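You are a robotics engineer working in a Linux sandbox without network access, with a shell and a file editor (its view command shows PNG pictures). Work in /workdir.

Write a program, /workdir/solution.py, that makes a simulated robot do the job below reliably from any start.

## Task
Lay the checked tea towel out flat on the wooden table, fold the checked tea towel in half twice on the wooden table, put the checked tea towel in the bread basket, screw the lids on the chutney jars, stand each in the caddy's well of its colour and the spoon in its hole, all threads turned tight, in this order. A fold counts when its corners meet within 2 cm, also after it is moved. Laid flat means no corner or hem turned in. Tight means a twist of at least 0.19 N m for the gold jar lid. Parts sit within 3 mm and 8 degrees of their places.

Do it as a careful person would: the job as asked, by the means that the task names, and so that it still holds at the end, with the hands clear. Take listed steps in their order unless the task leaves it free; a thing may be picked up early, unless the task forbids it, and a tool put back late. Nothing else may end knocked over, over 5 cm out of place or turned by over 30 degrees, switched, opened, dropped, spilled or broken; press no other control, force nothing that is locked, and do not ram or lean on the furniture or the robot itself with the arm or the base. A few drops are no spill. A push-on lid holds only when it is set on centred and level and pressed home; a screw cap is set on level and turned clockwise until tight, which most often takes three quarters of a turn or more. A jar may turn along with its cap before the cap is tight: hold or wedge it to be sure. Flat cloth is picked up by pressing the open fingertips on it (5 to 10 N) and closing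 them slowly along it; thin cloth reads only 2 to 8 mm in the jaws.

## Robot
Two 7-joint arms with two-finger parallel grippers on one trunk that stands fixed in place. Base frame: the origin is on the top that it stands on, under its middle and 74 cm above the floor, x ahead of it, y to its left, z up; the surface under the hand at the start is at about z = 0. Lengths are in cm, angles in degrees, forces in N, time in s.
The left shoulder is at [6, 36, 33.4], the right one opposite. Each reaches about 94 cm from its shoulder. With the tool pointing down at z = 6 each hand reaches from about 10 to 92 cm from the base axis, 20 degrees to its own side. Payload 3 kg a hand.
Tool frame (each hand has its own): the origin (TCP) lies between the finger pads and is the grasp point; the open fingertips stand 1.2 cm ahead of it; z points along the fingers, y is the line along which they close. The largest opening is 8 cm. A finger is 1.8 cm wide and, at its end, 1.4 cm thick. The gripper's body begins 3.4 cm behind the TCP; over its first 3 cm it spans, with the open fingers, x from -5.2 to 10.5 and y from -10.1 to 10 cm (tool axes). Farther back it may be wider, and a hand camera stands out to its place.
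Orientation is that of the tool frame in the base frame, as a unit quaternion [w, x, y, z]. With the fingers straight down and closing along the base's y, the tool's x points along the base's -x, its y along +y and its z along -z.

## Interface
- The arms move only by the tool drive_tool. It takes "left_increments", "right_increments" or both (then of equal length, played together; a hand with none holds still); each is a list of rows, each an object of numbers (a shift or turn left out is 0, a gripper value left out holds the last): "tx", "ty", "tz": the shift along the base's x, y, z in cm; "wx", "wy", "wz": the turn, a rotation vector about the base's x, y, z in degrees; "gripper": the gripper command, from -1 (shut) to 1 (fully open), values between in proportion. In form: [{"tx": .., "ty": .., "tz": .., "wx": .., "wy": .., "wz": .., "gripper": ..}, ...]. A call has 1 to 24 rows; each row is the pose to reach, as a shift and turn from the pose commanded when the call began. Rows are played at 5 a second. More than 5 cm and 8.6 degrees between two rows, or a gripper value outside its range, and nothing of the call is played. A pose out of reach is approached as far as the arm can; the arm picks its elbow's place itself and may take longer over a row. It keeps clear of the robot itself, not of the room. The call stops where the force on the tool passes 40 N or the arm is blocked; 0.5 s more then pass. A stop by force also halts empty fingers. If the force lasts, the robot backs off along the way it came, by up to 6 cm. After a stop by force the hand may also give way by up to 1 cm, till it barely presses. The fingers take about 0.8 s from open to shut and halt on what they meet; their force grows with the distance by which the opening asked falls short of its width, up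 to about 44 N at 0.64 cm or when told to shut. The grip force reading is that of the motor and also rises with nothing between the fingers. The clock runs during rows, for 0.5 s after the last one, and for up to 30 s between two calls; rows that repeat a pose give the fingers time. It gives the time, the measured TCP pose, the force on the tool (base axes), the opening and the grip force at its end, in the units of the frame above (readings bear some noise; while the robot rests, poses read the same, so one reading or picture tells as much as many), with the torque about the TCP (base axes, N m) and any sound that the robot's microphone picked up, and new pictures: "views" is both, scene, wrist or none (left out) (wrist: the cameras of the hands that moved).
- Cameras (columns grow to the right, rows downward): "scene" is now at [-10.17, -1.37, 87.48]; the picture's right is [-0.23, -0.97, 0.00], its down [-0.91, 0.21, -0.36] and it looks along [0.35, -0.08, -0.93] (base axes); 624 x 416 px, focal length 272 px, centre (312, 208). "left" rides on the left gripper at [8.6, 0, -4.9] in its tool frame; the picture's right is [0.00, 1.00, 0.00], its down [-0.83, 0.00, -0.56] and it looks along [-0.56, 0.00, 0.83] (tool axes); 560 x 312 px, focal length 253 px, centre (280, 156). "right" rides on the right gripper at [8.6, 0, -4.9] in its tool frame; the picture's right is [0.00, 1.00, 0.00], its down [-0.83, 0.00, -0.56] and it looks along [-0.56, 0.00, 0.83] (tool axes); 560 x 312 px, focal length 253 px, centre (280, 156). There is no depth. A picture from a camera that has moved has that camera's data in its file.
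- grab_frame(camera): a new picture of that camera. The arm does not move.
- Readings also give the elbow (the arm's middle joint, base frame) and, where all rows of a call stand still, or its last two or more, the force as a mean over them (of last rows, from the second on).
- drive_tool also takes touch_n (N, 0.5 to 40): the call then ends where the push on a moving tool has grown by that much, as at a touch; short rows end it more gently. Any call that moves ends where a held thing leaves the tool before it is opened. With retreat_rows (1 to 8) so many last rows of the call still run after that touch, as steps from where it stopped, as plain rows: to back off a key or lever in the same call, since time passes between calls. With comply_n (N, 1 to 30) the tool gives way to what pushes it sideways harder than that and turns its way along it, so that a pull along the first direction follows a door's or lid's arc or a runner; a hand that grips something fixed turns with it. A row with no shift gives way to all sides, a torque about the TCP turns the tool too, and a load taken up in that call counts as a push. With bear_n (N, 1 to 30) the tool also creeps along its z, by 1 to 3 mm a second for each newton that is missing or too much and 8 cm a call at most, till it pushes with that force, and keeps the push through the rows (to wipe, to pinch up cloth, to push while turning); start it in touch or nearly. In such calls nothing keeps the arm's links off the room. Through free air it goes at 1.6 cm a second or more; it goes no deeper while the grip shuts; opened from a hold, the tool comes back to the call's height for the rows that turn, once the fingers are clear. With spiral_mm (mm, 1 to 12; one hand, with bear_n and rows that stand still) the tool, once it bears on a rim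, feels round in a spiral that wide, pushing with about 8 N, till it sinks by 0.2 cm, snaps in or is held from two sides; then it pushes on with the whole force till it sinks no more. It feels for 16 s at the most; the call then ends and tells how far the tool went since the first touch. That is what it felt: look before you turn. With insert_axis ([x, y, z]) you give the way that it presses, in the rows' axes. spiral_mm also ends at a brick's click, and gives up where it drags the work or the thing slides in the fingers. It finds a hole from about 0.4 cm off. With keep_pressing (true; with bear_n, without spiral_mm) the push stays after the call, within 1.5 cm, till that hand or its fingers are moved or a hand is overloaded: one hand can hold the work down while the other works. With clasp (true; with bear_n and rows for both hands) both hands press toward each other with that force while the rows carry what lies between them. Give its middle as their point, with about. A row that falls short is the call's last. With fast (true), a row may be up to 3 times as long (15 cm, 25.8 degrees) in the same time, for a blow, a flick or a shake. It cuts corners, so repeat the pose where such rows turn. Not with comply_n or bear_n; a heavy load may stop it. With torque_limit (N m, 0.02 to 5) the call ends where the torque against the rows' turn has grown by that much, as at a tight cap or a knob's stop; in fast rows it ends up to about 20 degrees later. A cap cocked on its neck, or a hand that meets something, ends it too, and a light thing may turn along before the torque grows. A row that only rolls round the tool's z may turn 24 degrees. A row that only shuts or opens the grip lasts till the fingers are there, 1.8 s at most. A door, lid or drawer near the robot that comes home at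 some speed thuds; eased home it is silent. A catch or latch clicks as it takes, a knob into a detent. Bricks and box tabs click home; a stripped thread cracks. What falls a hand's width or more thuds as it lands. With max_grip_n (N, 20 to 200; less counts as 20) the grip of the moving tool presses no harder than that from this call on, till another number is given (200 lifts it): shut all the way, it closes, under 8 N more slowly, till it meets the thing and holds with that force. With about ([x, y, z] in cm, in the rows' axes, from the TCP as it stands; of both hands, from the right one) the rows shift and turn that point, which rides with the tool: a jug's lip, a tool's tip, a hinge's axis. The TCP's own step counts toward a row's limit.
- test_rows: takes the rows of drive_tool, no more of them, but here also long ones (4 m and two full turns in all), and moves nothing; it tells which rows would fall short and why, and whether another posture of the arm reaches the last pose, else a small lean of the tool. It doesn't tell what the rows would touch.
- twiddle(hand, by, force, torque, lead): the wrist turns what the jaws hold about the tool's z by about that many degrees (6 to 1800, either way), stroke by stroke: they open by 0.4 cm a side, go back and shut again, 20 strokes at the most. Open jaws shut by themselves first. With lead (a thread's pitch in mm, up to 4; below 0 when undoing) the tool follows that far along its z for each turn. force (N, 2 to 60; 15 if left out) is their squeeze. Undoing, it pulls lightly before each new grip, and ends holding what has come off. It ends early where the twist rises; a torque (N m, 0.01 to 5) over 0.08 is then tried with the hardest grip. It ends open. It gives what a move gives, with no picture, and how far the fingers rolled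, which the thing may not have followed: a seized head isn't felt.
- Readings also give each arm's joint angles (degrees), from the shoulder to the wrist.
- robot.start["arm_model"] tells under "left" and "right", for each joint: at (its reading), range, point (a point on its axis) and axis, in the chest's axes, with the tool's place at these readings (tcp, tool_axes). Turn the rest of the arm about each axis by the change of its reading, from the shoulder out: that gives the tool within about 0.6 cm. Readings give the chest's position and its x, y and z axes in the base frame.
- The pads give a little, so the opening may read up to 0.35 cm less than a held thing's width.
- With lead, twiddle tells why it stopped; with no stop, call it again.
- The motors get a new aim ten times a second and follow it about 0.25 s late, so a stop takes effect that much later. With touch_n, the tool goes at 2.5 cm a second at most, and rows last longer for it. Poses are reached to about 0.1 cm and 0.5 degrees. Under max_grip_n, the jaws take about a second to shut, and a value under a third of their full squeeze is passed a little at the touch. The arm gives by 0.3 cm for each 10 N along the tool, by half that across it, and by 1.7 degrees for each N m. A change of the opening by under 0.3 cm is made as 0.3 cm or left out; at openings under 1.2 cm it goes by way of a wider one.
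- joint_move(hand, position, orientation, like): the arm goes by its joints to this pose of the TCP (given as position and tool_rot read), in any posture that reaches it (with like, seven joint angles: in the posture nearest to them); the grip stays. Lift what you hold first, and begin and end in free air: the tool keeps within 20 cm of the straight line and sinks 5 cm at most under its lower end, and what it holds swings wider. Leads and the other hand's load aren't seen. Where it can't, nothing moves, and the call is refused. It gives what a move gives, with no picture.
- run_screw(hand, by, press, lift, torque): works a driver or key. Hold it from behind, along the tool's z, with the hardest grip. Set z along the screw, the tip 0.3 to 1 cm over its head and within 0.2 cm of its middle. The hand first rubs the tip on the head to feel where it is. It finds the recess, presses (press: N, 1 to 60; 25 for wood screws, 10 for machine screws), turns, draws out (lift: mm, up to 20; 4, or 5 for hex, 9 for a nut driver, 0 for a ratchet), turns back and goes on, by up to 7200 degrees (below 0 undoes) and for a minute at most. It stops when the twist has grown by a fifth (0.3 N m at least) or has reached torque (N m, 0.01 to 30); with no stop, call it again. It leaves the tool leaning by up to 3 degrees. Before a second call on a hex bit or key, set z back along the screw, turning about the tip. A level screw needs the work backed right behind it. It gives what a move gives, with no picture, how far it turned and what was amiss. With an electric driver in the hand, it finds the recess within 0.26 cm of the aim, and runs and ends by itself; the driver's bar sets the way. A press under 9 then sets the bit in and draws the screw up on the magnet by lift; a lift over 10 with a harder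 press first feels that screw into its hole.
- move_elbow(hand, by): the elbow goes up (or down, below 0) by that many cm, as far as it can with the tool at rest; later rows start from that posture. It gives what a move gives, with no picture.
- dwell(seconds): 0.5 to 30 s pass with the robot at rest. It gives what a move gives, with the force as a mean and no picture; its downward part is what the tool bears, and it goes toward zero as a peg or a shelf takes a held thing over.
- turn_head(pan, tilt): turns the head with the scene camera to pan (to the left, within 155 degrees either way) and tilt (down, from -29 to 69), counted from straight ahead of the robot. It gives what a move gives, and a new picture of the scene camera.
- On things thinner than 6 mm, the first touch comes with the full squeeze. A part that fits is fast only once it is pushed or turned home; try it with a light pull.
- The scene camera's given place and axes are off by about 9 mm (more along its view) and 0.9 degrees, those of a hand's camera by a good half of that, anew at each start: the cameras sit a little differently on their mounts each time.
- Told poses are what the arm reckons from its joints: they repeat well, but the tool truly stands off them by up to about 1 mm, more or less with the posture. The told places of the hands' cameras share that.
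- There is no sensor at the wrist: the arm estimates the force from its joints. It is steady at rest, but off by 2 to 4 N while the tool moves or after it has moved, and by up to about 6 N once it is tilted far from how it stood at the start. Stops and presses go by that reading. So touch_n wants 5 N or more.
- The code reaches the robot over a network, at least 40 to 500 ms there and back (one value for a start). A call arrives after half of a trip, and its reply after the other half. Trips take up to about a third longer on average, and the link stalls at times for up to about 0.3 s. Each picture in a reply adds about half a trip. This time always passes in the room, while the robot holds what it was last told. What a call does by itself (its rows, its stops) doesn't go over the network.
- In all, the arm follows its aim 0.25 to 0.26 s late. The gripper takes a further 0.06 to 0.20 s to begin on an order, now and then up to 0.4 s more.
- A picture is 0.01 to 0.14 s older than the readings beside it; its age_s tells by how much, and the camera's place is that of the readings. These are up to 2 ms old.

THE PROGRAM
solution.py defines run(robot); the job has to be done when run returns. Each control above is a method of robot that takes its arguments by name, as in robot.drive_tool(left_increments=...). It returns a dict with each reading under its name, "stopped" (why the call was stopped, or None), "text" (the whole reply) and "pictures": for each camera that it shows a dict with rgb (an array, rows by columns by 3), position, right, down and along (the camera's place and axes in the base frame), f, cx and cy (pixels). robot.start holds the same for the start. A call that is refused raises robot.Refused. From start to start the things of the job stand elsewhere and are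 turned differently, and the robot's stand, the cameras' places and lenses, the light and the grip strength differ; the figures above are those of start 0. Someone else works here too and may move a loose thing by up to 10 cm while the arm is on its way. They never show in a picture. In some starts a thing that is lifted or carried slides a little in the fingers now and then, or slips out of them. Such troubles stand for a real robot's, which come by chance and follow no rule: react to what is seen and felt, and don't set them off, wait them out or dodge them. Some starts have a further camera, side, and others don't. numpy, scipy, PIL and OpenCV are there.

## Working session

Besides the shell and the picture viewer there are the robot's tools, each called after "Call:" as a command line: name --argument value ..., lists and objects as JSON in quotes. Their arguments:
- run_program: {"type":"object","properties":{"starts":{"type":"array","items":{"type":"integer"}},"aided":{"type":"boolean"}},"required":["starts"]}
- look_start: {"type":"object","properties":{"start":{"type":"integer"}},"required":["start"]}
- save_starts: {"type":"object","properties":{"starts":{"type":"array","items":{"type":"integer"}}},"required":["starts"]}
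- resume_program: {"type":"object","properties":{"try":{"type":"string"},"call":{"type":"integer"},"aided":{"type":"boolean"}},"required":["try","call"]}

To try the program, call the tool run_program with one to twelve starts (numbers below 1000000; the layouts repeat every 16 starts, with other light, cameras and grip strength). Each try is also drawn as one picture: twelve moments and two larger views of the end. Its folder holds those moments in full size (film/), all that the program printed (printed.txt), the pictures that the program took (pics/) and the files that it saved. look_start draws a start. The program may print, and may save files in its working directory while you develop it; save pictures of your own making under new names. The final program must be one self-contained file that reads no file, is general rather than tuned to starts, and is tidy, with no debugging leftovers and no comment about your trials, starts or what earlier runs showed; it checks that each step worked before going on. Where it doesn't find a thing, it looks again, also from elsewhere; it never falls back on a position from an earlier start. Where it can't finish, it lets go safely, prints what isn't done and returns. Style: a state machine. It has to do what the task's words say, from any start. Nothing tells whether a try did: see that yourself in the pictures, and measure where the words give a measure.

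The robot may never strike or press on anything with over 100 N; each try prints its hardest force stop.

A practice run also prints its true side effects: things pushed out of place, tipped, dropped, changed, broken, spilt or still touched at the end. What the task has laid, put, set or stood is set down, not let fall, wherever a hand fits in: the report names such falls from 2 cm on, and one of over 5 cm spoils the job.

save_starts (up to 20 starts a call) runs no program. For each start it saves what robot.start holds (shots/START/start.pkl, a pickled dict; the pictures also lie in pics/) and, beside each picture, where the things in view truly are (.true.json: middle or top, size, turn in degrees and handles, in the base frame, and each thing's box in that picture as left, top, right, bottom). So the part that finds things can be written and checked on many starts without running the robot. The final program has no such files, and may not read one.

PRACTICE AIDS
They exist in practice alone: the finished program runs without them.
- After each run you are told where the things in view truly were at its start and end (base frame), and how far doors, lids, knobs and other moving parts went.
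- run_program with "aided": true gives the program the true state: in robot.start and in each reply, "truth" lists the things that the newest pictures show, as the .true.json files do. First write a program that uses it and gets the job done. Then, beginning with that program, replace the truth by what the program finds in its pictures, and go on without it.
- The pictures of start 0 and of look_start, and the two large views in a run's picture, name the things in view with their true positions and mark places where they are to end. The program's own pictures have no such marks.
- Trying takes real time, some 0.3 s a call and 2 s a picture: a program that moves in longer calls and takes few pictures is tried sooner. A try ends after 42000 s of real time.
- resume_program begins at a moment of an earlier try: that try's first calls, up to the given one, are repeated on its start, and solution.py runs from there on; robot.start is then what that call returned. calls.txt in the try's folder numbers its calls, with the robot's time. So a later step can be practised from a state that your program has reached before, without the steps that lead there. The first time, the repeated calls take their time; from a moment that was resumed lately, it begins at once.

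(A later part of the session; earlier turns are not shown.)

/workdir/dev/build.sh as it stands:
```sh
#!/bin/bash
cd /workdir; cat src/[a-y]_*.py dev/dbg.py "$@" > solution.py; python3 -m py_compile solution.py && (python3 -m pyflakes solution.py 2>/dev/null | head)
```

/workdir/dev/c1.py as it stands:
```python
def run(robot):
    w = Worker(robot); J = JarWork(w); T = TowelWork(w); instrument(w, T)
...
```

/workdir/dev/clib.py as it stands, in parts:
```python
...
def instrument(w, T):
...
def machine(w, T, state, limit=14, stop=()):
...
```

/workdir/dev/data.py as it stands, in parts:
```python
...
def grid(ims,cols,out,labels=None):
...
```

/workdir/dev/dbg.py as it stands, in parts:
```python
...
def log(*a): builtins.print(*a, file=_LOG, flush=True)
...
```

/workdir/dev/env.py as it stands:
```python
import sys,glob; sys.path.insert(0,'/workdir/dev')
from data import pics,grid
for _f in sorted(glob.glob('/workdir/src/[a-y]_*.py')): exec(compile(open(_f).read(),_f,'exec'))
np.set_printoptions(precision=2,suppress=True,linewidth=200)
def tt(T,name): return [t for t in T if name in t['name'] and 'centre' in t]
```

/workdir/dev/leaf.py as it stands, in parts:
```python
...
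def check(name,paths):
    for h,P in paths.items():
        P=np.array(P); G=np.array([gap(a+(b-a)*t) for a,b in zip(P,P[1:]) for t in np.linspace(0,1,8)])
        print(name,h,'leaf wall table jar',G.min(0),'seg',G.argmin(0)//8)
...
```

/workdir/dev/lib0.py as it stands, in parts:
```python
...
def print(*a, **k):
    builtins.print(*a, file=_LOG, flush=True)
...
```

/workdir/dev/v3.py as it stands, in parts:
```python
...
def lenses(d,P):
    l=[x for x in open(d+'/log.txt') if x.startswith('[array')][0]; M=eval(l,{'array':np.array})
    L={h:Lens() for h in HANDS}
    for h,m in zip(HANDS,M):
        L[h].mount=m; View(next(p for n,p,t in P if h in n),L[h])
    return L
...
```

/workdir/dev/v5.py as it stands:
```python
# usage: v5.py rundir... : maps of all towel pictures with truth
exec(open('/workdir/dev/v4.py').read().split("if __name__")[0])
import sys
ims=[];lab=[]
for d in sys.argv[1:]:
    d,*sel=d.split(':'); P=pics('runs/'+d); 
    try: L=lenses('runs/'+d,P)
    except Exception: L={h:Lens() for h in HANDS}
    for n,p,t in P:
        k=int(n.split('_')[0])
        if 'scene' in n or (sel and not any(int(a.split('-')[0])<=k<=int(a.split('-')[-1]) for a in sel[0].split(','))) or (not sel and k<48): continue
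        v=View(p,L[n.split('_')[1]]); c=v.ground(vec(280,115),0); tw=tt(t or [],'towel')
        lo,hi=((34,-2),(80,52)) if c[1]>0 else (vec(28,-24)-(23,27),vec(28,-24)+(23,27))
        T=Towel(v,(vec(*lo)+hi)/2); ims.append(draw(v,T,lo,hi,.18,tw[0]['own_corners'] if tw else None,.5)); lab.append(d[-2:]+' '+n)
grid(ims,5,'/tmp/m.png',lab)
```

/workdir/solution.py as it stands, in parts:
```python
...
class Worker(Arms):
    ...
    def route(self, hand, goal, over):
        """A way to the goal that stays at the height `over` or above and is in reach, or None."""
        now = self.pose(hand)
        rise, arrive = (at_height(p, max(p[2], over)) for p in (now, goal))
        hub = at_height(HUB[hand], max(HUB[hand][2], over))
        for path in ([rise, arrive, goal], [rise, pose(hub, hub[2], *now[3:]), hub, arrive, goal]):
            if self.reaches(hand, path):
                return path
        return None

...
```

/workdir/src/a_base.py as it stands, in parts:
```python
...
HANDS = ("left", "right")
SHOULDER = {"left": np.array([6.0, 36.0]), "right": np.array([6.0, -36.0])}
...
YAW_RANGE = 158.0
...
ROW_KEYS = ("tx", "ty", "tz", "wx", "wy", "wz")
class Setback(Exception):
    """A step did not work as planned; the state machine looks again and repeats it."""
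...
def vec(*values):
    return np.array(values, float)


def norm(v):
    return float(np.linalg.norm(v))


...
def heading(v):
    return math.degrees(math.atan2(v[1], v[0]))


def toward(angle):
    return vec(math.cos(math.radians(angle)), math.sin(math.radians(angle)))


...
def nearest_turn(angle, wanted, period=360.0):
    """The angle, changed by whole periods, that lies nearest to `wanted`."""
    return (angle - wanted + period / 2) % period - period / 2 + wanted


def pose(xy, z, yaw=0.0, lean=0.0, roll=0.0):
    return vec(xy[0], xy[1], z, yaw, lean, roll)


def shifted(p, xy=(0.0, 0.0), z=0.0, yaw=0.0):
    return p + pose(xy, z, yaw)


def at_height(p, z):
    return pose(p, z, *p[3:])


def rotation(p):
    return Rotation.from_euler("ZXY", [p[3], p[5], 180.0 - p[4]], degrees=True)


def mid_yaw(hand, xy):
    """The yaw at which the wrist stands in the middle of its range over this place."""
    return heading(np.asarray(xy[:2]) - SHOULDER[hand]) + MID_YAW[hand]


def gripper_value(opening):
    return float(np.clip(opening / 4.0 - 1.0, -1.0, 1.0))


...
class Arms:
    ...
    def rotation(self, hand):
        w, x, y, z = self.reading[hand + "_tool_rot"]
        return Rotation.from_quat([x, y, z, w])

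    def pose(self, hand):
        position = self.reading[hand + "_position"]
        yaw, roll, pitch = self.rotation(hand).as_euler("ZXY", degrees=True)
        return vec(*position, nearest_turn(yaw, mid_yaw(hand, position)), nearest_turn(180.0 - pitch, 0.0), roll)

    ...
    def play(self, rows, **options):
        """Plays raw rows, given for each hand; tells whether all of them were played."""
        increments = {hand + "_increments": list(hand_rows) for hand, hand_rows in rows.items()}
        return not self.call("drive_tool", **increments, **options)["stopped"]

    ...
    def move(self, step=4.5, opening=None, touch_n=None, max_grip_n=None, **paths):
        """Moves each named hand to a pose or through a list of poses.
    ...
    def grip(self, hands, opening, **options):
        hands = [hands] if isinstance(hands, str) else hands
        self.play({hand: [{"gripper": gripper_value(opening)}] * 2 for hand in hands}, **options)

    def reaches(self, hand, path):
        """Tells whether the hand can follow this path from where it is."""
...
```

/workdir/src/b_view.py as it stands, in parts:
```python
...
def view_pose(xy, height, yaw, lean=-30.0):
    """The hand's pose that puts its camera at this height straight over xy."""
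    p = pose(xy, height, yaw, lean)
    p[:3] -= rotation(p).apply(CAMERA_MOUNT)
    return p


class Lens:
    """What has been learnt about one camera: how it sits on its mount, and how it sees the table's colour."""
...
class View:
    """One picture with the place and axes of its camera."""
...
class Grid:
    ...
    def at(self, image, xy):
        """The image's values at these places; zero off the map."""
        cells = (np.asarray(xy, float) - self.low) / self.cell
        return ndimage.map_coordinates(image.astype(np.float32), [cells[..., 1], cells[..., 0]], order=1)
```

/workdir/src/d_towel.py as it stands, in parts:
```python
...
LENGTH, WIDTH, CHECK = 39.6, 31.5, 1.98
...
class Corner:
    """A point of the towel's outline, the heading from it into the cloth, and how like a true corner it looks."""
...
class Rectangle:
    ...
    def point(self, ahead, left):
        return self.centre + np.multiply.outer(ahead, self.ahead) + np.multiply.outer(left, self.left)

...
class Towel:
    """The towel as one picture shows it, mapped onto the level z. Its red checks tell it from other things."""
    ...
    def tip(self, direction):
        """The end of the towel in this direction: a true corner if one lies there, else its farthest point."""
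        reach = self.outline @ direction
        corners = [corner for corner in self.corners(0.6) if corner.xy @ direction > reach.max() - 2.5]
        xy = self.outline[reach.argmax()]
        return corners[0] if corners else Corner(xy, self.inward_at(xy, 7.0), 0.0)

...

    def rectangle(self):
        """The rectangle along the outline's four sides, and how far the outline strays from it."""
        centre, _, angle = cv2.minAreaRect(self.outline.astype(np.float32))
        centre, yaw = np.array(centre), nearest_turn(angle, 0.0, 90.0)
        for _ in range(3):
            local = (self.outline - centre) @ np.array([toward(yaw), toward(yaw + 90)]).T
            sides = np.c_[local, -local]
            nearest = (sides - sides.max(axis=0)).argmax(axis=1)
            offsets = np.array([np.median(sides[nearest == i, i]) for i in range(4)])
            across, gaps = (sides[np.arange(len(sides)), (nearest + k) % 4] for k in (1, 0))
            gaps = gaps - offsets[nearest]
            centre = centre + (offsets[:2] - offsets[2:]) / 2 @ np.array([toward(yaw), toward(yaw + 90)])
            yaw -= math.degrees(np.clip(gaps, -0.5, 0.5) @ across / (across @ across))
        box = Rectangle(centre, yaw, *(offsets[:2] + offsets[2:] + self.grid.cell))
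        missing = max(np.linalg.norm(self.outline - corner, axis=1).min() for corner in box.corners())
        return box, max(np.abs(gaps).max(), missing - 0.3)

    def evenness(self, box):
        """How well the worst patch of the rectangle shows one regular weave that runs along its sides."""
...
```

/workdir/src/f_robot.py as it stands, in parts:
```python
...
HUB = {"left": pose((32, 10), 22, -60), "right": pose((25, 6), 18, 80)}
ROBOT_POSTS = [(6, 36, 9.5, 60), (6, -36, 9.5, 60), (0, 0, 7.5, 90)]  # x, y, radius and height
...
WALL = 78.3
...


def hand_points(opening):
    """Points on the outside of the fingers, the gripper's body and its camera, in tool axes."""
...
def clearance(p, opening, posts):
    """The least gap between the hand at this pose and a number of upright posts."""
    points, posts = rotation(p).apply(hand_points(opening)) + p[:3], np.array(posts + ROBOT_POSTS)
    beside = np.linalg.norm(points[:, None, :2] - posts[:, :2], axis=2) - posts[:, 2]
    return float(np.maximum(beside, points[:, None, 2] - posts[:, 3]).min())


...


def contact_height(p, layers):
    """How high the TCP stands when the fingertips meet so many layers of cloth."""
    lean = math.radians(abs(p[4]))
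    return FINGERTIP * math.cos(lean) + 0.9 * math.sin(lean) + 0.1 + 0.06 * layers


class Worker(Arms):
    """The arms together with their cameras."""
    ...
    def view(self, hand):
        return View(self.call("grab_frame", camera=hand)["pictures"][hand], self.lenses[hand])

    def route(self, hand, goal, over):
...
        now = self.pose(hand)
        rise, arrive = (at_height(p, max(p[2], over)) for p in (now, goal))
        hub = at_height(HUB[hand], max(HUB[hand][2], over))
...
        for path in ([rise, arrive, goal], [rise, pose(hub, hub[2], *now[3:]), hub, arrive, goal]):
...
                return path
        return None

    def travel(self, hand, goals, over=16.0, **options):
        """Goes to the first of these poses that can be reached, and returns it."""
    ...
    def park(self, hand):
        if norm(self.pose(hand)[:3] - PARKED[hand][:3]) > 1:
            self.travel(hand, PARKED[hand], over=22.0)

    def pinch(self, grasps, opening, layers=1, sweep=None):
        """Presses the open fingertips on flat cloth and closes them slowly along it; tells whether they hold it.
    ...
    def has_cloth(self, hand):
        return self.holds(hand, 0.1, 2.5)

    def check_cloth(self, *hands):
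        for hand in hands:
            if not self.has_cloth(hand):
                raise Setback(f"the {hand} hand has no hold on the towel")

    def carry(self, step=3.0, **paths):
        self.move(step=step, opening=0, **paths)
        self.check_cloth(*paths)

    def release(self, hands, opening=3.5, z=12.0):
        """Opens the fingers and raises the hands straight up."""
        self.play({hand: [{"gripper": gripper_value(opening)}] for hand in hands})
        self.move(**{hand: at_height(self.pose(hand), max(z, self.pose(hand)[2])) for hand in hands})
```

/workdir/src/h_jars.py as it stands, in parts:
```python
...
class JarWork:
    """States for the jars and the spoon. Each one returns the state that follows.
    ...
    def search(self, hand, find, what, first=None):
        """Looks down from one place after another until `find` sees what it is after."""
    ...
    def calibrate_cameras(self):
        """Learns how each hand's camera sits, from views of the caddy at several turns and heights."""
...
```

```bash
cd /workdir; python3 - <<'E'
import re
s=open('src/f_robot.py').read()
s=s.replace('''ROBOT_POSTS = [(6, 36, 9.5, 60), (6, -36, 9.5, 60), (0, 0, 7.5, 90)]  # x, y, radius and height
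''','''ROBOT_POSTS = [(6, 36, 9.5, 60), (6, -36, 9.5, 60), (0, 0, 7.5, 90)]  # x, y, radius and height
WRIST_POINTS = [(*(radius * toward(angle)), z) for angle in range(0, 360, 30)
                for radius, z in ((4.5, -11), (5, -16), (6, -21), (6, -27))]
WALL = 78.3
STAND_FRONT, STAND_END, STAND_TOP, STAND_SLOPE = 50.0, 3.0, 26.6, 2.1  # the wedge that is left to the leaflet
''')
s=s.replace('''def contact_height(p, layers):''','''def room_at_back(p):
    """The least gap between the hand and wrist at this pose and the wall or the leaflet before it."""
    x, y, z = (rotation(p).apply(np.r_[hand_points(5.0), WRIST_POINTS]) + p[:3]).T
    before = (z - STAND_SLOPE * (x - STAND_FRONT)) / math.hypot(1, STAND_SLOPE)
    return float(min(np.max([y - STAND_END, z - STAND_TOP, before], axis=0).min(), WALL - x.max()))


def contact_height(p, layers):''')
s=s.replace('''        """A way to the goal that stays at the height `over` or above and is in reach, or None."""''','''        """A clear way to the goal that stays at the height `over` or above and is in reach, or None."""''')
s=s.replace('''        for path in ([rise, arrive, goal], [rise, pose(hub, hub[2], *now[3:]), hub, arrive, goal]):
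            if self.reaches(hand, path):
''','''        margin = min(3.0, room_at_back(now), room_at_back(goal)) - 0.3
        for path in ([rise, arrive, goal], [rise, pose(hub, hub[2], *now[3:]), hub, arrive, goal]):
            passed = np.concatenate([np.linspace(a, b, 15) for a, b in zip(path, path[1:])])
            if min(map(room_at_back, passed)) > margin and self.reaches(hand, path):
''')
open('src/f_robot.py','w').write(s)

s=open('src/d_towel.py').read()
s=s.replace('''    def rectangle(self):''','''    def near_side(self):
        """The right and left ends of the longest straight stretch of the outline that faces the robot."""
        hull = cv2.convexHull(self.outline.astype(np.float32))
        points = cv2.approxPolyDP(hull, 0.9, True)[:, 0].astype(float)
        sides = [sorted(ends, key=lambda xy: xy[1]) for ends in zip(points, np.roll(points, 1, axis=0))]
        return max(sides, key=lambda ends: (ends[1][1] - ends[0][1]) * (ends[0][0] + ends[1][0] < 2 * self.centre[0]))

    def rectangle(self):''')
open('src/d_towel.py','w').write(s)
E
cat > src/g_towel.py <<'E'


# ---------------------------------------------------------------- the towel

CLEAR_AREA = vec(57.0, 28.3)  # the middle of the free part of the table that both hands reach
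HANG_HEIGHT = 53.0
EDGE_INSET, EDGE_OPENING = 3.9, 4.5  # how far inside an edge the inner finger is set, and the jaws' opening
CRUMPLED, FLAT, HALVED, QUARTERED, IN_BASKET = range(5)
SIZE = {FLAT: (WIDTH, LENGTH), HALVED: (WIDTH / 2 + 0.2, LENGTH), QUARTERED: (LENGTH / 2 + 0.3, WIDTH / 2 + 0.2)}


def abreast(span, stations):
    """Paths for both hands side by side along y, from stations (x, y of the middle, z, tilt toward +x, lean).

    The lean tips the right hand, and with it its camera, over the towel and away from what stands beside it.
    """
    return {"left": [pose((x, y + span / 2), z, -90, 0, tilt) for x, y, z, tilt, _ in stations],
            "right": [pose((x, y - span / 2), z, 90, -lean, -tilt) for x, y, z, tilt, lean in stations]}


def hanging_from(xy, z=HANG_HEIGHT):
    """The left hand's pose for holding the towel up over a place, leaning outward to keep the wrist low."""
    return pose(xy, z, heading(np.asarray(xy) - SHOULDER["left"]), 50 * z / HANG_HEIGHT)


def across_corner(corner, opening):
    """The grasp that closes across a corner's axis, with both fingers on the cloth."""
    return pose(corner.xy + (opening - 1.2) * toward(corner.inward), 0, corner.inward)


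def along_edge(corner, side):
    """The grasp that gathers an edge next to its corner; `side` is 1 for the corner's left edge, -1 for its right."""
    along, inward = corner.inward + 45 * side, corner.inward - 45 * side
    return pose(corner.xy + 2.0 * toward(along) + (EDGE_INSET - EDGE_OPENING / 2) * toward(inward), 0, along)


class TowelWork:
    """States for the towel. Each one returns the state that follows.

    The towel is hung from one corner to find the opposite one, stretched between these two to bring
    out a third, and spread from a long edge. It is folded by lifting it at the crease to be, so that
    both halves hang alike, and dragging it down onto the table.
    """

    def __init__(self, worker):
        self.worker = worker
        self.stage = CRUMPLED
        self.posts = []  # what stands beside the clear area
        self.towel = None
        self.box = None
        self.touch_ups = 0
        overview = Towel(View(worker.reading["pictures"]["scene"], Lens()), vec(37, -20), 55, last_row=np.inf)
        self.place = overview.centre if overview.found else CLEAR_AREA  # where the towel was last seen

    def undone(self):
        return ["laying the towel flat", "folding the towel once", "folding the towel again",
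                "putting the towel in the basket"][self.stage:]

    # ---- looking

    def look(self, hand, xy, height, reach=32.0):
        """The towel as seen from above a place."""
        yaws = [0.0] if norm(xy - CLEAR_AREA) < 1 else heading(xy - SHOULDER[hand]) + vec(0, -40, 40)
        self.worker.travel(hand, [view_pose(xy - height * math.tan(math.radians(27.5 + lean)) * toward(yaw), height, yaw, lean)
                                  for lean in (-18.5, -5, 10) for yaw in yaws], over=14.0)
        return Towel(self.worker.view(hand), xy, reach)

    def find_towel(self):
        """Looks from one place after another till a picture shows all of the towel."""
        self.worker.park("right")
        places = [self.place, CLEAR_AREA, vec(35, 0), vec(28, -22), vec(30, 30)]
        for _ in range(8):
            xy = places.pop(0)
            with contextlib.suppress(OutOfReach):
                towel = self.look("left", CLEAR_AREA if norm(xy - CLEAR_AREA) < 12 else xy, 47 if xy[1] > 0 else 38)
                if towel.found and towel.area > 60:
                    self.towel, self.place = towel, towel.centre
                    if towel.whole or norm(towel.centre - xy) < 3:
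                        return towel
                    places.insert(0, towel.centre)
            places.append(xy)
        raise Setback("the towel is not to be seen")

    def look_close(self, hand):
        """The towel as the hand sees it from over its grasp; it has to lie where it was seen before."""
        here = self.worker.pose(hand)[:2]
        towel = Towel(self.worker.view(hand), here, 16.0)
        if towel.found:
            rim = towel.outline[towel.grid.at(towel.in_sight, towel.outline) > 0.9]
            gaps = np.linalg.norm(rim[::3, None] - self.towel.outline[::3], axis=2).min(axis=1)
            if len(gaps) and np.percentile(gaps, 60) < 1.2:
                return towel
        raise Setback("the towel is no longer where it was")

    def confirm(self, hand, corner):
        """The same corner as the hand's camera sees it from close by."""
        return next((seen for seen in self.look_close(hand).corners() if norm(seen.xy - corner.xy) < 2.0), corner)

    def misfit(self, stage):
        """How far the towel's outline is from the rectangle that it makes at this stage."""
        self.box, stray = self.towel.rectangle()
        return max(stray, *np.abs(vec(self.box.depth, self.box.breadth) - SIZE[stage]))

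    def near_edge(self):
        """The two true corners of a long edge that faces the robot, the right one first, or None."""
        for right, left in itertools.permutations(self.towel.corners(), 2):
            along = heading(left.xy - right.xy)
            turns = (nearest_turn(right.inward - along + 45, 0), nearest_turn(left.inward - along + 135, 0))
            if LENGTH - 3.5 < norm(left.xy - right.xy) < LENGTH + 1 and abs(along - 90) < 30 and max(map(abs, turns)) < 22:
                return right, left
        return None

    # ---- handling

    def placed(self, hand, grasp, leans=(0, -15, -25)):
        """The grasp within the wrist's range and at the least lean that keeps the hand clear, or None."""
        middle = mid_yaw(hand, grasp)
        yaw = np.clip(nearest_turn(grasp[3], middle), middle - YAW_RANGE + 8, middle + YAW_RANGE - 8)
        options = [pose(grasp, 1.3, yaw, lean) for lean in leans if 33 < norm(grasp[:2] - SHOULDER[hand]) < 78]
        return next((p for p in options if min(room_at_back(p), clearance(p, 5.5, self.posts)) > 0.3), None)

    def hover(self, grasps, opening):
        """Brings the hands over their grasps; returns these as the hands can take them."""
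        grasps = {hand: self.placed(hand, p) for hand, p in grasps.items()}
        if any(p is None for p in grasps.values()):
            raise Setback("there is no room for the hand at the towel")
        for hand in sorted(grasps):
            self.worker.travel(hand, at_height(grasps[hand], 13), over=13, opening=opening)
        return grasps

    def pinch_corner(self, hand, corner):
        """Pinches a corner across its axis, a little wider and farther in after each miss."""
        for opening in (5.0, 5.5, 6.0):
            grasp = self.hover({hand: across_corner(corner, opening)}, opening)[hand]
            corner = self.confirm(hand, corner)
            if self.worker.pinch({hand: pose(across_corner(corner, opening), *grasp[2:])}, opening):
                return
        raise Setback("the towel's corner could not be pinched")

    def pinch_edges(self, corners, sides):
        """Pinches the edges on these sides of these corners, given for each hand."""
        grasps = self.hover({hand: along_edge(corners[hand], sides[hand]) for hand in corners}, EDGE_OPENING)
        self.pinch_all({hand: pose(along_edge(self.confirm(hand, corners[hand]), sides[hand]), *grasps[hand][2:])
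                        for hand in corners}, EDGE_OPENING)

    def pinch_all(self, grasps, opening):
        """Pinches with these hands at once; a hand that misses tries again, wider."""
        for extra in (0.0, 0.5, 1.0):
            if self.worker.pinch(grasps, opening + extra):
                return
            grasps = {hand: p for hand, p in grasps.items() if not self.worker.has_cloth(hand)}
        raise Setback("the towel could not be pinched")

    def span(self):
        return norm(self.worker.pose("left")[:2] - self.worker.pose("right")[:2])

    def tauten(self, longest):
        """Draws the left hand away from the right till the cloth pulls; returns how far apart they end."""
        worker = self.worker
        left, right = worker.pose("left"), worker.pose("right")
        if not worker.move(left=pose((left[0], right[1] + longest), *left[2:]), step=0.4, opening=0, touch_n=6):
            worker.move(left=shifted(worker.pose("left"), (0, -1.0)), opening=0)
        worker.check_cloth(*HANDS)
        return self.span()

    def spread(self, span):
        """Drags the towel that hangs from both hands away from the robot, so that its free edge lies smooth."""
        y = 27.5
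        paths = abreast(span, [(40, y, 35, 0, 0), (40, y, 29, 0, 0), (57, y, 22, 30, 15)])
        paths["left"] += [pose((60, 44), 19, -90, 0, 25), pose((65, 43), 12, -40, 15), pose((66, 43), 3.5, -40, 15)]
        paths["right"] += [pose((59, 15), 19, 80, -5, -25), pose((63, 19), 12, 50, 15), pose((64, 20), 3.5, 50, 15)]
        self.worker.carry(**paths)
        self.worker.release(HANDS)
        self.place = CLEAR_AREA

    # ---- states

    def survey(self):
        """Looks at the towel and picks the step that brings it on from how it lies."""
        towel = self.find_towel()
        if self.stage >= HALVED and self.misfit(self.stage) < 2.5:
            return self.fold_again if self.stage == HALVED else self.put_in_basket
        self.stage = CRUMPLED
        if self.misfit(FLAT) < 1.0 and towel.evenness(self.box) > 0.75 and len(towel.corners(0.65)) == 4:
            self.stage = FLAT
            return self.fold_once
        if self.misfit(FLAT) < 3.5 and self.touch_ups < 2 and self.box.point(self.box.depth / 2, 0)[0] < 73:
            return self.smooth
        edge = self.near_edge()
        if edge and all(self.placed(h, along_edge(c, side)) is not None for h, c, side in zip(HANDS[::-1], edge, (1, -1))):
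            return self.lay_flat
        right, left = towel.near_side()
        if towel.area > 0.45 * WIDTH * LENGTH and left[1] - right[1] > 27 and np.ptp(towel.outline[:, 1]) < LENGTH + 3:
            return self.spread_from_side
        return self.hang_from_corner

    def hang_from_corner(self):
        """Lifts the towel by one corner and trails it down, so that the opposite corner comes to lie at its end."""
        worker, towel = self.worker, self.towel
        tips = [towel.tip(toward(heading(vec(55, 10) - towel.centre) + turn)) for turn in (0, 60, -60, 120, -120, 180)]
        corners = [corner for corner in towel.corners(0.6) + tips if norm(corner.xy - SHOULDER["left"]) > 42
                   and self.placed("left", across_corner(corner, 5.0)) is not None]
        if not corners:
            raise Setback("the towel lies out of reach")
        self.pinch_corner("left", corners[0])
        start, held = vec(42, -14), worker.pose("left")
        over = np.clip(towel.centre, (34, -24), (49, 36))
        worker.carry(left=[at_height(held, 8), hanging_from((held[:2] + over) / 2, 26), hanging_from(over),
                           hanging_from((41, (over[1] + start[1]) / 2)), hanging_from(start)], step=4.0)
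        self.place = CLEAR_AREA
        worker.carry(left=[hanging_from((43, -8), 41), pose((47, 16), 27, -70, 20), pose((54, 51), 14, -90)], step=3.0)
        return self.stretch_diagonal

    def stretch_diagonal(self):
        """Takes the towel's end with the right hand and lays it down from its diagonal, the side corners trailing."""
        worker = self.worker
        self.towel = self.look("right", vec(49, 18), 32)
        if not self.towel.found:
            raise Setback("the towel's end is not to be seen")
        self.pinch_corner("right", self.towel.tip(vec(0, -1)))
        worker.carry(**abreast(32, [(48, 29, 18, 0, 0), (47, 24, 31, 0, 0)]))
        span = self.tauten(45)
        y = 8.0 + span / 2
        worker.carry(**abreast(span, [(56, y, 31, 25, 15), (71, y, 31, 55, 15)]), step=4.0)
        paths = abreast(span, [(71, y, 25, 55, 20), (65, y, 21, 40, 20), (55, y, 12, 15, 15), (45, y, 4.5, 0, 5)])
        paths["left"].append(pose((41, 47), 3, -90))
        paths["right"].append(pose((40, 7), 3, 90))
        worker.carry(**paths, step=2.5)
        worker.release(["left"])
        return self.spread_from_edge

    def spread_from_edge(self):
        """Takes the other end of the long edge that the right hand holds, and spreads the towel from that edge."""
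        worker = self.worker
        self.towel = towel = self.look("left", CLEAR_AREA, 47)
        held = worker.pose("right")[:2]
        corners = [corner for corner in towel.corners() if 31.5 < norm(corner.xy - held) < 40
                   and corner.xy[0] > held[0] + 8] if towel.found else []
        if not corners:
            worker.release(["right"])
            return self.survey
        side = math.copysign(1, nearest_turn(heading(held - corners[0].xy) - corners[0].inward, 0))
        self.pinch_edges({"left": corners[0]}, {"left": side})
        worker.carry(left=[at_height(worker.pose("left"), 8)], right=[pose((44, 10), 10, 90)])
        worker.carry(**abreast(29, [(48, 25, 22, 0, 0), (44, 25, 35, 0, 0)]))
        self.spread(self.tauten(35))
        return self.survey

    def spread_from_side(self):
        """Takes a mostly open towel by the ends of its rough near side and spreads it anew."""
        right, left = self.towel.near_side()
        along = heading(left - right)
        self.pinch_edges({"right": Corner(right + 1.5 * toward(along), along - 45, 0),
                          "left": Corner(left - 1.5 * toward(along), along - 135, 0)}, {"right": 1, "left": -1})
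        span = self.span()
        self.worker.carry(**abreast(span, [(47, 27.5, 18, 0, 0), (44, 27.5, 35, 0, 0)]))
        self.spread(span)
        return self.survey

    def lay_flat(self):
        """Takes the clean near edge by both ends and lays the towel down toward the robot."""
        worker = self.worker
        self.pinch_edges(dict(zip(("right", "left"), self.near_edge())), {"right": 1, "left": -1})
        span, y = LENGTH - 4.2, CLEAR_AREA[1]
        worker.carry(**abreast(min(span, self.span()), [(47, y, 18, 0, 0), (52, y, 33, 15, 15)]), step=4.0)
        worker.carry(**abreast(span, [(72, y, 33, 55, 15)]), step=4.0)
        worker.carry(**abreast(span, [(72, y, 29, 55, 15), (67, y, 26, 45, 15), (57, y, 16.5, 20, 10),
                                      (46, y, 5, 0, 0), (43, y, 1.75, 0, 0)]), step=2.5)
        worker.play({hand: [{"tx": -w / 2, "gripper": gripper_value(w)} for w in (0, 1.25, 2.5, 2.5)] for hand in HANDS})
        worker.release(HANDS, 2.5)
        self.touch_ups = 0
        return self.survey

    def smooth(self):
        """Slides the towel by its far edge, which draws out what is tucked under at the near one."""
        worker, box = self.worker, self.box
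        press = pose(box.point(box.depth / 2 - 2.2, 0), 0, box.yaw, 15)
        press[2] = contact_height(press, 1) - 0.33
        worker.move(left=[at_height(press, 12), at_height(press, 3)], opening=8.0)
        worker.move(left=press, step=0.3)
        worker.play({"left": [dict(zip(ROW_KEYS, 0.7 * i * box.ahead)) for i in range(1, 6)]})
        worker.move(left=shifted(worker.pose("left"), (-1, 0), 10))
        self.touch_ups += 1
        return self.survey

    def fold_once(self):
        """Lifts the towel along its long middle line and drags it down doubled."""
        worker, box, span, y = self.worker, self.box, 28.0, CLEAR_AREA[1]
        grasps = self.hover({"left": pose(box.point(0, span / 2), 0, box.yaw - 90),
                             "right": pose(box.point(0, -span / 2), 0, box.yaw + 90)}, EDGE_OPENING)
        self.look_close("left")
        self.pinch_all(grasps, EDGE_OPENING)
        self.stage = CRUMPLED
        worker.carry(**abreast(span, [(57, y, 12, 0, 0), (62, y, 21, 0, 0)]))
        worker.carry(**abreast(span, [(62, y, 17, 0, 0), (57, y, 14, 10, 0), (47, y, 5, 15, 0), (44, y, 3, 15, 0)]), step=2.0)
        worker.release(HANDS, 3.0)
        self.stage, self.touch_ups = HALVED, 0
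        return self.survey

    def fold_again(self):
        """Lifts the strip across its middle and drags it down doubled.

        Only next to the first crease does a pinch take both layers. The right hand lifts them there
        into a ridge, and the left hand takes hold of that ridge near the open edge.
        """
        worker, box, span = self.worker, self.box, 12.0
        first = box.point(1.8 - box.depth / 2, 0)
        second = first + span * box.ahead
        worker.move(left=[pose((58, 44), 32, -90), pose((58, 44), 22, box.yaw - 180, 36)], opening=4.0)
        grasp = self.hover({"right": pose(first, 0, box.yaw)}, 5.5)["right"]
        self.look_close("right")
        if not worker.pinch({"right": grasp}, 5.5, layers=2):
            raise Setback("the towel could not be pinched")
        worker.carry(right=pose(first, 9, box.yaw, 12), step=1.5)
        worker.move(left=pose(second + 3 * box.ahead, 14, box.yaw - 180, 36))
        worker.move(left=pose(second, 5.6, box.yaw - 180, 36), step=2.0)
        worker.grip("left", 0)
        worker.check_cloth(*HANDS)

        def pair(stations):
            return {hand: [pose(vec(x, y) + side * (span - 0.15) / 2 * toward(turn), z, turn - 90 - 90 * side, lean, side * tilt)
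                           for x, y, z, turn, tilt in stations] for hand, side, lean in (("left", 1, 24), ("right", -1, 14))}

        middle, y = (first + second) / 2, 24.0
        self.stage = CRUMPLED
        worker.carry(**pair([(*middle, 10, box.yaw, 0), (*middle, 24, box.yaw, 0), (52, y, 24, 90, 0), (68, y, 24, 90, 30)]), step=2.5)
        worker.carry(**pair([(68, y, 20.5, 90, 30), (63, y, 17, 90, 25), (53, y, 6, 90, 15), (50, y, 4, 90, 15),
                             (46, y, 3.8, 90, 15)]), step=2.0)
        worker.release(HANDS, 3.5)
        self.stage, self.touch_ups = QUARTERED, 0
        return self.survey

    def put_in_basket(self):
        return None

    def recover(self):
        """Lays down what the hands still hold, and gets them clear."""
        worker = self.worker
        holding = [hand for hand in HANDS if worker.has_cloth(hand) and worker.pose(hand)[2] > 6]
        for hand in HANDS:
            if hand not in holding and worker.pose(hand)[2] < 12:
                worker.release([hand])
        if holding:
            for hand in HANDS:
                if hand not in holding:
                    worker.park(hand)
            high = float(np.clip(max(worker.pose(hand)[2] for hand in holding), 12, 35))
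            paths = abreast(float(np.clip(self.span(), 20, 28)), [(46, 27, high, 0, 0), (53, 27, 3.5, 0, 0)])
            self.place = CLEAR_AREA
            worker.move(**{hand: paths[hand] for hand in holding}, step=3.0)
            worker.release(holding)
E
python3 - <<'E'
import re
s=open('/workdir/dev/c1.py').read()
s=s[:s.index('def run(robot):')]
open('/workdir/dev/clib.py','w').write(s)
open('/workdir/dev/c1.py','w').write('''def run(robot):
    w = Worker(robot); J = JarWork(w); T = TowelWork(w); instrument(w, T)
    J.calibrate_cameras(); log('MOUNTS', [l.mount.tolist() for l in w.lenses.values()]); log('WOOD', [l.wood.tolist() for l in w.lenses.values()])
    J.search("left", J.take_stock, "jars"); T.posts = [(*xy, 5.0, 2.7) for xy in J.jars.values()] + [(*xy, 2.7, 5.7) for xy in J.jars.values()]
    log('POSTS', np.array(T.posts).tolist())
    machine(w, T, T.survey, 20)
''')
E
cat > /tmp/s.py <<'E'
exec(open('/workdir/dev/leaf.py').read().split("if __name__")[0])
def pair(stations,span=12):
    return {hand: [pose(vec(x, y) + side * (span - 0.15) / 2 * toward(turn), z, turn - 90 - 90 * side, lean, side * tilt) for x, y, z, turn, tilt in stations] for hand, side, lean in (("left", 1, 24), ("right", -1, 14))}
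y=24
P=pair([(50,28,10,0,0),(50,28,24,0,0),(52, y, 24, 90, 0), (68, y, 24, 90, 30),(68, y, 20.5, 90, 30), (63, y, 17, 90, 25), (53, y, 6, 90, 15), (50, y, 4, 90, 15),(46, y, 3.8, 90, 15)])
check('f2',P); print(P['left'][3],P['right'][3],rotation(P['left'][3]).apply([0,0,1]),rotation(P['right'][3]).apply([0,0,1]))
y=27.5
p=abreast(33, [(40, y, 35, 0, 0), (40, y, 29, 0, 0), (57, y, 22, 30, 15)])
p["left"] += [pose((60, 44), 19, -90, 0, 25), pose((65, 43), 12, -40, 15), pose((66, 43), 3.5, -40, 15)]
p["right"] += [pose((59, 15), 19, 80, -5, -25), pose((63, 19), 12, 50, 15), pose((64, 20), 3.5, 50, 15)]
check('rough',p); y=28.3
check('f1',abreast(28,[(57, y, 12, 0, 0), (62, y, 21, 0, 0),(62, y, 17, 0, 0), (57, y, 14, 10, 0), (47, y, 5, 15, 0), (44, y, 3, 15, 0)]))
print(room_at_back(pose((56,28),5.6,-180,36)),room_at_back(pose((58,44),22,-180,36)),room_at_back(pose((59,28),14,-180,36)))
E
python3 /tmp/s.py
```

```text
f2 left leaf wall table jar [15.2   2.37  2.9   1.38] seg [0 2 7 7]
f2 right leaf wall table jar [3.76 2.73 3.6  1.09] seg [5 2 7 7]
[ 68.    29.93  24.   -90.    24.    30.  ] [ 68.    18.07  24.    90.    14.   -30.  ] [ 0.46 -0.41 -0.79] [ 0.49  0.24 -0.84]
rough left leaf wall table jar [31.17  4.05  5.22 13.8 ] seg [3 4 4 2]
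rough right leaf wall table jar [ 3.27  5.07  5.22 13.24] seg [3 4 4 2]
f1 left leaf wall table jar [33.76  6.1   3.64  9.9 ] seg [2 0 4 3]
f1 right leaf wall table jar [ 0.8   6.1   3.64 -0.73] seg [0 0 4 4]
1.5756962218535335 -0.42430377814646647 -1.4243037781464665
```

```bash
cd /workdir; python3 - <<'E'
s=open('src/g_towel.py').read()
s=s.replace('''[(57, y, 12, 0, 0), (62, y, 21, 0, 0)]''','''[(57, y, 12, 0, 8), (62, y, 21, 0, 8)]''')
s=s.replace('''[(62, y, 17, 0, 0), (57, y, 14, 10, 0), (47, y, 5, 15, 0), (44, y, 3, 15, 0)]''','''[(62, y, 17, 0, 8), (57, y, 14, 10, 8), (47, y, 5, 15, 5), (44.5, y, 3, 5, 0)]''')
s=s.replace('''[pose((58, 44), 32, -90), pose((58, 44), 22, box.yaw - 180, 36)]''','''[pose((55, 44), 32, -90), pose((55, 44), 22, box.yaw - 180, 36)]''')
s=s.replace('''pose(second + 3 * box.ahead, 14, box.yaw - 180, 36)''','''pose(second + 0.5 * box.ahead, 14, box.yaw - 180, 36)''')
open('src/g_towel.py','w').write(s)
E
dev/build.sh dev/clib.py dev/c1.py
```

```text
(no output)
```

Call:
run_program --starts '[1,4]' --aided true

```text
start 1: the program ran to its end; ended at 405 s after 219 calls; force stops 0; side effects: none; picture: runs/057_start1/film.png
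truly, at the start (base frame, cm): checked tea towel middle [22.6, -24.2, 1.8], its own corners [[19.6, -16.6, 0.1], [14.1, -22.2, 2.0], [29.0, -35.4, 0.3], [36.9, -20.6, 0.1]], 31% lying open; wooden table top [36.9, -26.2, 0.0], turned -90.0 degrees; wooden caddy middle [23.9, 1.7, 1.2], turned -74.0 degrees; cilantro chutney jar middle [30.9, 18.0, 3.0], turned -93.0 degrees; tomato chutney jar middle [23.2, 18.5, 3.0], turned -93.0 degrees; chutney spoon middle [19.1, 15.5, 6.3], turned -93.0 degrees; gold jar lid middle [15.4, 18.9, 1.1], turned -93.0 degrees; gold jar lid middle [7.6, 19.4, 1.1], turned -93.0 degrees; leaflet middle [63.5, -19.4, 13.3], turned -84.0 degrees; bread basket middle [16.4, -58.5, 2.0], turned -92.0 degrees
truly, at the end (base frame, cm): checked tea towel middle [55.8, 28.3, 0.2], its own corners [[41.2, 8.7, 0.3], [64.7, 9.6, 0.1], [68.0, 48.0, 0.6], [41.2, 47.9, 0.2]], 92% lying open; wooden table top [36.9, -26.2, 0.0], turned -90.0 degrees; wooden caddy middle [23.9, 1.7, 1.2], turned -74.0 degrees; cilantro chutney jar middle [30.9, 18.0, 3.0], turned -93.0 degrees; tomato chutney jar middle [23.2, 18.5, 3.0], turned -93.0 degrees; chutney spoon middle [19.1, 15.5, 6.3], turned -93.0 degrees; gold jar lid middle [15.4, 18.9, 1.1], turned -93.0 degrees; gold jar lid middle [7.6, 19.4, 1.1], turned -93.0 degrees; narrow dish middle [19.3, 18.7, 1.3], turned -93.0 degrees; leaflet middle [63.5, -19.4, 13.3], turned -84.0 degrees

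start 4: the program ran to its end; ended at 322 s after 169 calls; force stops 0; side effects: none; picture: runs/057_start4/film.png
truly, at the start (base frame, cm): checked tea towel middle [22.6, -24.2, 1.8], its own corners [[19.6, -16.6, 0.1], [14.1, -22.2, 2.0], [29.0, -35.4, 0.3], [36.9, -20.6, 0.1]], 31% lying open; wooden table top [36.9, -26.2, 0.0], turned -90.0 degrees; bread basket top [20.5, -56.4, 0.5], turned -84.0 degrees; wooden caddy middle [23.6, 2.9, 1.2], turned -89.0 degrees; cilantro chutney jar middle [30.8, 17.1, 3.0], turned -97.0 degrees; tomato chutney jar middle [23.0, 18.1, 3.0], turned -97.0 degrees; chutney spoon middle [18.8, 15.4, 6.3], turned -97.0 degrees; gold jar lid middle [15.3, 19.1, 1.1], turned -97.0 degrees; gold jar lid middle [7.6, 20.1, 1.1], turned -97.0 degrees; leaflet middle [64.7, -18.5, 13.3], turned -90.0 degrees; bread basket middle [20.5, -56.4, 2.0], turned -84.0 degrees
truly, at the end (base frame, cm): checked tea towel middle [59.1, 28.2, 0.1], its own corners [[43.6, 9.0, 0.1], [74.6, 8.4, 0.1], [74.4, 48.0, 0.1], [43.6, 47.8, 0.1]], 100% lying open; wooden table top [36.9, -26.2, 0.0], turned -90.0 degrees; bread basket top [20.5, -56.4, 0.5], turned -84.0 degrees; wooden caddy middle [23.6, 2.9, 1.2], turned -89.0 degrees; cilantro chutney jar middle [30.8, 17.1, 3.0], turned -97.0 degrees; tomato chutney jar middle [23.0, 18.1, 3.0], turned -97.0 degrees; chutney spoon middle [18.8, 15.4, 6.3], turned -97.0 degrees; gold jar lid middle [15.3, 19.1, 1.1], turned -97.0 degrees; gold jar lid middle [7.6, 20.1, 1.1], turned -97.0 degrees; bread basket middle [20.5, -56.4, 2.0], turned -84.0 degrees
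```

```bash
cd /workdir; for s in 1 4; do echo "== $s"; cut -c1-200 runs/057_start$s/log.txt | tail -n +3; done; python3 dev/v5.py 057_start1:110-400 2>/dev/null
```

```text
== 1
POSTS [[31.000764785930553, 18.126623470922656, 5.0, 2.7], [23.111283255966885, 18.57652548223936, 5.0, 2.7], [31.000764785930553, 18.126623470922656, 2.7, 5.7], [23.111283255966885, 18.57652548223936
survey 55.5 call 50
   look l True [ 24.28 -26.31] 23.9x18.2 y-25.1 s6.65 e0.16 (37.1,-20.3|0.88) (27.9,-40.1|0.80) 
         open 0.31 top 6.3 [[19.6,-16.6,0.1],[14.1,-22.2,2.0],[29.0,-35.4,0.3],[36.9,-20.6,0.1]]
hang_from_corner 59.2 call 57
   pinch l [  33.9   -22.47 -146.54] w0.20
stretch_diagonal 96.7 call 70
   look r False [49.46 24.76] 22.8x19.1 y-38.8 s5.64 e0.42 (53.0,9.5|0.89) 
         open 0.45 top 14.8 [[49.3,22.8,0.1],[52.8,9.7,0.5],[40.1,36.0,0.4],[54.1,54.1,14.8]]
   pinch r [52.43 13.43 98.57] w0.21
   taut 44.9 [ 1.  -1.7 -0.3]
spread_from_edge 135.2 call 87
   look l False [49.53 28.74] 20.0x37.8 y-1.8 s8.33 e0.11 (63.7,33.0|0.88) (61.7,21.4|0.87) 
         open 0.53 top 3.5 [[61.6,21.3,0.1],[40.3,4.1,0.1],[63.5,32.8,0.1],[38.8,51.1,0.5]]
   pinch l [  61.05   32.24 -129.68] w0.25
   taut 34.7 [-1.2 -4.5 -0.9]
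survey 173.4 call 104
   look l True [57.58 27.74] 22.6x38.7 y8.1 s8.38 e0.25 (49.4,6.5|0.88) (43.3,45.2|0.87) (72.2,46.1|0.75) 
         open 0.68 top 3.9 [[49.3,6.6,0.1],[60.2,19.2,0.8],[70.6,45.1,0.1],[43.4,45.2,0.1]]
lay_flat 184.6 call 110
   pinch r [50.63  8.78 98.55] w0.24 l [ 45.41  43.29 -80.6 ] w0.25
survey 221.0 call 127
   look l True [54.94 28.67] 29.4x39.5 y0.3 s1.68 e0.81 (69.1,48.9|0.87) (41.9,8.5|0.81) (40.4,48.5|0.70) (68.2,8.7|0.64) 
         open 0.90 top 1.7 [[42.0,9.3,0.2],[64.7,9.6,0.1],[67.8,48.3,0.6],[40.5,48.0,0.3]]
smooth 230.2 call 132
survey 237.8 call 136
   look l True [58.11 28.72] 29.5x39.2 y0.8 s2.95 e0.67 (43.5,48.4|0.85) (44.2,8.6|0.71) (71.6,49.1|0.65) 
         open 0.90 top 2.0 [[44.1,9.3,0.3],[66.6,10.5,0.1],[69.6,48.0,0.7],[43.6,48.0,0.2]]
smooth 240.4 call 139
survey 248.1 call 143
   look l True [61.65 28.79] 29.6x39.1 y0.6 s3.09 e0.67 (47.0,48.4|0.87) (47.5,8.9|0.74) (75.3,49.1|0.65) 
         open 0.90 top 2.0 [[47.5,9.4,0.3],[69.9,10.6,0.1],[73.0,48.1,0.7],[47.1,48.1,0.2]]
lay_flat 250.6 call 146
   pinch r [48.96 11.04 96.27] w0.24 l [ 48.62  45.95 -92.03] w0.24
survey 287.5 call 163
   look l True [55.17 28.62] 29.6x39.6 y0.7 s2.06 e0.77 (69.3,48.9|0.87) (40.5,48.5|0.73) (41.7,8.5|0.69) (68.3,8.7|0.61) 
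         open 0.91 top 1.6 [[41.2,9.0,0.4],[64.7,9.8,0.1],[68.0,48.3,0.7],[40.7,48.1,0.2]]
smooth 296.1 call 168
survey 303.6 call 172
   look l True [58.39 28.72] 29.8x39.2 y0.2 s2.98 e0.69 (43.8,48.6|0.85) (43.9,8.6|0.82) (72.0,49.1|0.70) 
         open 0.91 top 1.9 [[43.7,9.3,0.1],[66.7,10.6,0.1],[70.1,48.0,0.7],[43.9,48.2,0.1]]
lay_flat 306.2 call 175
   pinch r [45.23 11.33 96.04] w0.28 l [ 45.42  46.07 -94.26] w0.24
survey 350.7 call 191
   look l True [55.11 28.37] 29.6x39.6 y0.1 s2.11 e0.77 (69.4,48.7|0.88) (41.2,48.4|0.77) (41.7,8.2|0.69) 
         open 0.92 top 1.6 [[41.1,8.8,0.2],[64.5,9.6,0.1],[68.0,48.0,0.7],[41.1,47.8,0.1]]
smooth 359.9 call 196
survey 367.5 call 200
   look l True [58.34 28.5 ] 29.8x39.3 y0.1 s2.93 e0.70 (43.8,48.4|0.85) (43.7,8.6|0.82) (72.2,48.8|0.75) 
         open 0.92 top 1.9 [[43.6,9.0,0.1],[66.6,10.4,0.1],[70.4,47.8,0.7],[43.8,48.0,0.1]]
lay_flat 370.8 call 203
   pinch r [45.16 11.05 93.24] w0.24 l [ 45.25  45.88 -94.71] w0.24
end 404.6 call 219 950
== 4
POSTS [[30.877534377748457, 17.053020346975494, 5.0, 2.7], [23.065098963518675, 18.156700826435266, 5.0, 2.7], [30.877534377748457, 17.053020346975494, 2.7, 5.7], [23.065098963518675, 18.1567008264352
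survey 68.1 call 50
   look l True [ 23.69 -26.26] 24.0x18.4 y-26.1 s6.83 e0.18 (37.1,-20.4|0.85) (27.1,-40.5|0.80) (36.4,-33.6|0.61) 
         open 0.31 top 6.3 [[19.6,-16.6,0.1],[14.1,-22.2,2.0],[29.0,-35.4,0.3],[36.9,-20.6,0.1]]
hang_from_corner 75.6 call 61
   pinch l [  33.95  -22.5  -146.08] w0.20
stretch_diagonal 106.5 call 72
   look r False [46.6 24.3] 17.9x21.2 y-39.0 s3.37 e0.41 (44.3,10.5|0.89) 
         open 0.42 top 14.5 [[53.1,21.3,0.1],[44.3,10.7,0.6],[45.3,32.9,0.1],[54.5,54.1,14.5]]
   pinch r [44.68 14.39 84.1 ] w0.25
   taut 44.8 [ 1.7 -2.5 -0.3]
spread_from_edge 149.5 call 89
   look l True [49.58 28.92] 19.5x37.9 y-1.9 s8.48 e0.15 (63.7,32.1|0.89) (61.4,21.0|0.88) 
         open 0.52 top 3.8 [[61.5,21.1,0.1],[40.8,4.4,3.8],[63.5,32.2,0.1],[38.8,50.8,0.1]]
   pinch l [  61.06   31.84 -132.73] w0.25
   taut 32.4 [0.  1.4 0.1]
survey 191.6 call 107
   look l True [58.49 29.08] 29.4x36.0 y0.4 s10.31 e0.17 (47.7,8.2|0.89) (43.8,47.4|0.88) (71.4,48.0|0.74) 
         open 0.75 top 4.1 [[47.9,8.4,0.1],[61.4,17.5,2.0],[69.8,46.6,0.1],[43.8,47.3,0.1]]
lay_flat 203.8 call 113
   pinch r [ 48.8   10.88 110.61] w0.22 l [ 45.45  45.11 -89.39] w0.24
survey 246.2 call 130
   look l True [55.93 28.34] 31.5x39.6 y-0.2 s1.18 e0.84 (71.6,48.0|0.88) (71.2,8.3|0.88) (41.4,8.3|0.84) (40.7,48.6|0.77) 
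         open 0.98 top 1.6 [[41.8,9.1,0.1],[71.5,8.5,0.1],[71.4,48.1,0.1],[40.7,48.0,0.1]]
smooth 256.4 call 135
survey 265.3 call 139
   look l True [59.08 28.16] 31.8x39.3 y-0.4 s0.49 e0.92 (74.4,8.2|0.89) (74.7,47.8|0.88) (43.6,48.1|0.87) (43.3,8.3|0.84) 
         open 1.00 top 1.0 [[43.6,9.0,0.1],[74.6,8.4,0.1],[74.4,48.0,0.1],[43.6,47.8,0.1]]
fold_once 268.4 call 142
SETBACK the right hand cannot reach [59.0, 14.2, 13.0, 89.6, -15.0, 0.0]
survey 274.0 call 144
   look l True [59.07 28.19] 31.8x39.3 y-0.4 s0.54 e0.92 (74.3,8.2|0.89) (74.7,47.8|0.87) (43.6,48.1|0.87) (43.3,8.5|0.82) 
         open 1.00 top 1.0 [[43.6,9.0,0.1],[74.6,8.4,0.1],[74.4,48.0,0.1],[43.6,47.8,0.1]]
fold_once 278.4 call 147
SETBACK the right hand cannot reach [59.0, 14.2, 13.0, 89.6, -15.0, 0.0]
survey 283.6 call 149
   look l True [59.09 28.18] 31.8x39.3 y-0.4 s0.52 e0.92 (74.4,8.3|0.89) (74.7,47.8|0.88) (43.3,8.5|0.84) (43.6,48.1|0.84) 
         open 1.00 top 1.0 [[43.6,9.0,0.1],[74.6,8.4,0.1],[74.4,48.0,0.1],[43.6,47.8,0.1]]
fold_once 287.9 call 152
SETBACK the right hand cannot reach [59.0, 14.2, 13.0, 89.6, -15.0, 0.0]
survey 293.1 call 154
   look l True [59.08 28.19] 31.8x39.3 y-0.4 s0.51 e0.92 (74.4,8.3|0.90) (74.7,47.8|0.88) (43.6,48.1|0.86) (43.4,8.4|0.82) 
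         open 1.00 top 1.0 [[43.6,9.0,0.1],[74.6,8.4,0.1],[74.4,48.0,0.1],[43.6,47.8,0.1]]
fold_once 297.5 call 157
SETBACK the right hand cannot reach [59.0, 14.2, 13.0, 89.6, -15.0, 0.0]
survey 302.7 call 159
   look l True [59.05 28.19] 31.9x39.3 y-0.4 s0.50 e0.91 (74.3,8.2|0.89) (74.6,47.8|0.87) (43.2,8.4|0.86) (43.6,48.1|0.85) 
         open 1.00 top 1.0 [[43.6,9.0,0.1],[74.6,8.4,0.1],[74.4,48.0,0.1],[43.6,47.8,0.1]]
fold_once 307.0 call 162
SETBACK the right hand cannot reach [59.0, 14.2, 13.0, 89.6, -15.0, 0.0]
survey 312.2 call 164
   look l True [59.08 28.21] 31.8x39.3 y-0.4 s0.52 e0.92 (74.4,8.3|0.89) (74.7,47.8|0.88) (43.5,48.1|0.87) (43.3,8.5|0.84) 
         open 1.00 top 1.0 [[43.6,9.0,0.1],[74.6,8.4,0.1],[74.4,48.0,0.1],[43.6,47.8,0.1]]
fold_once 316.6 call 167
SETBACK the right hand cannot reach [59.0, 14.2, 13.0, 89.6, -15.0, 0.0]
end 321.7 call 169 645
```

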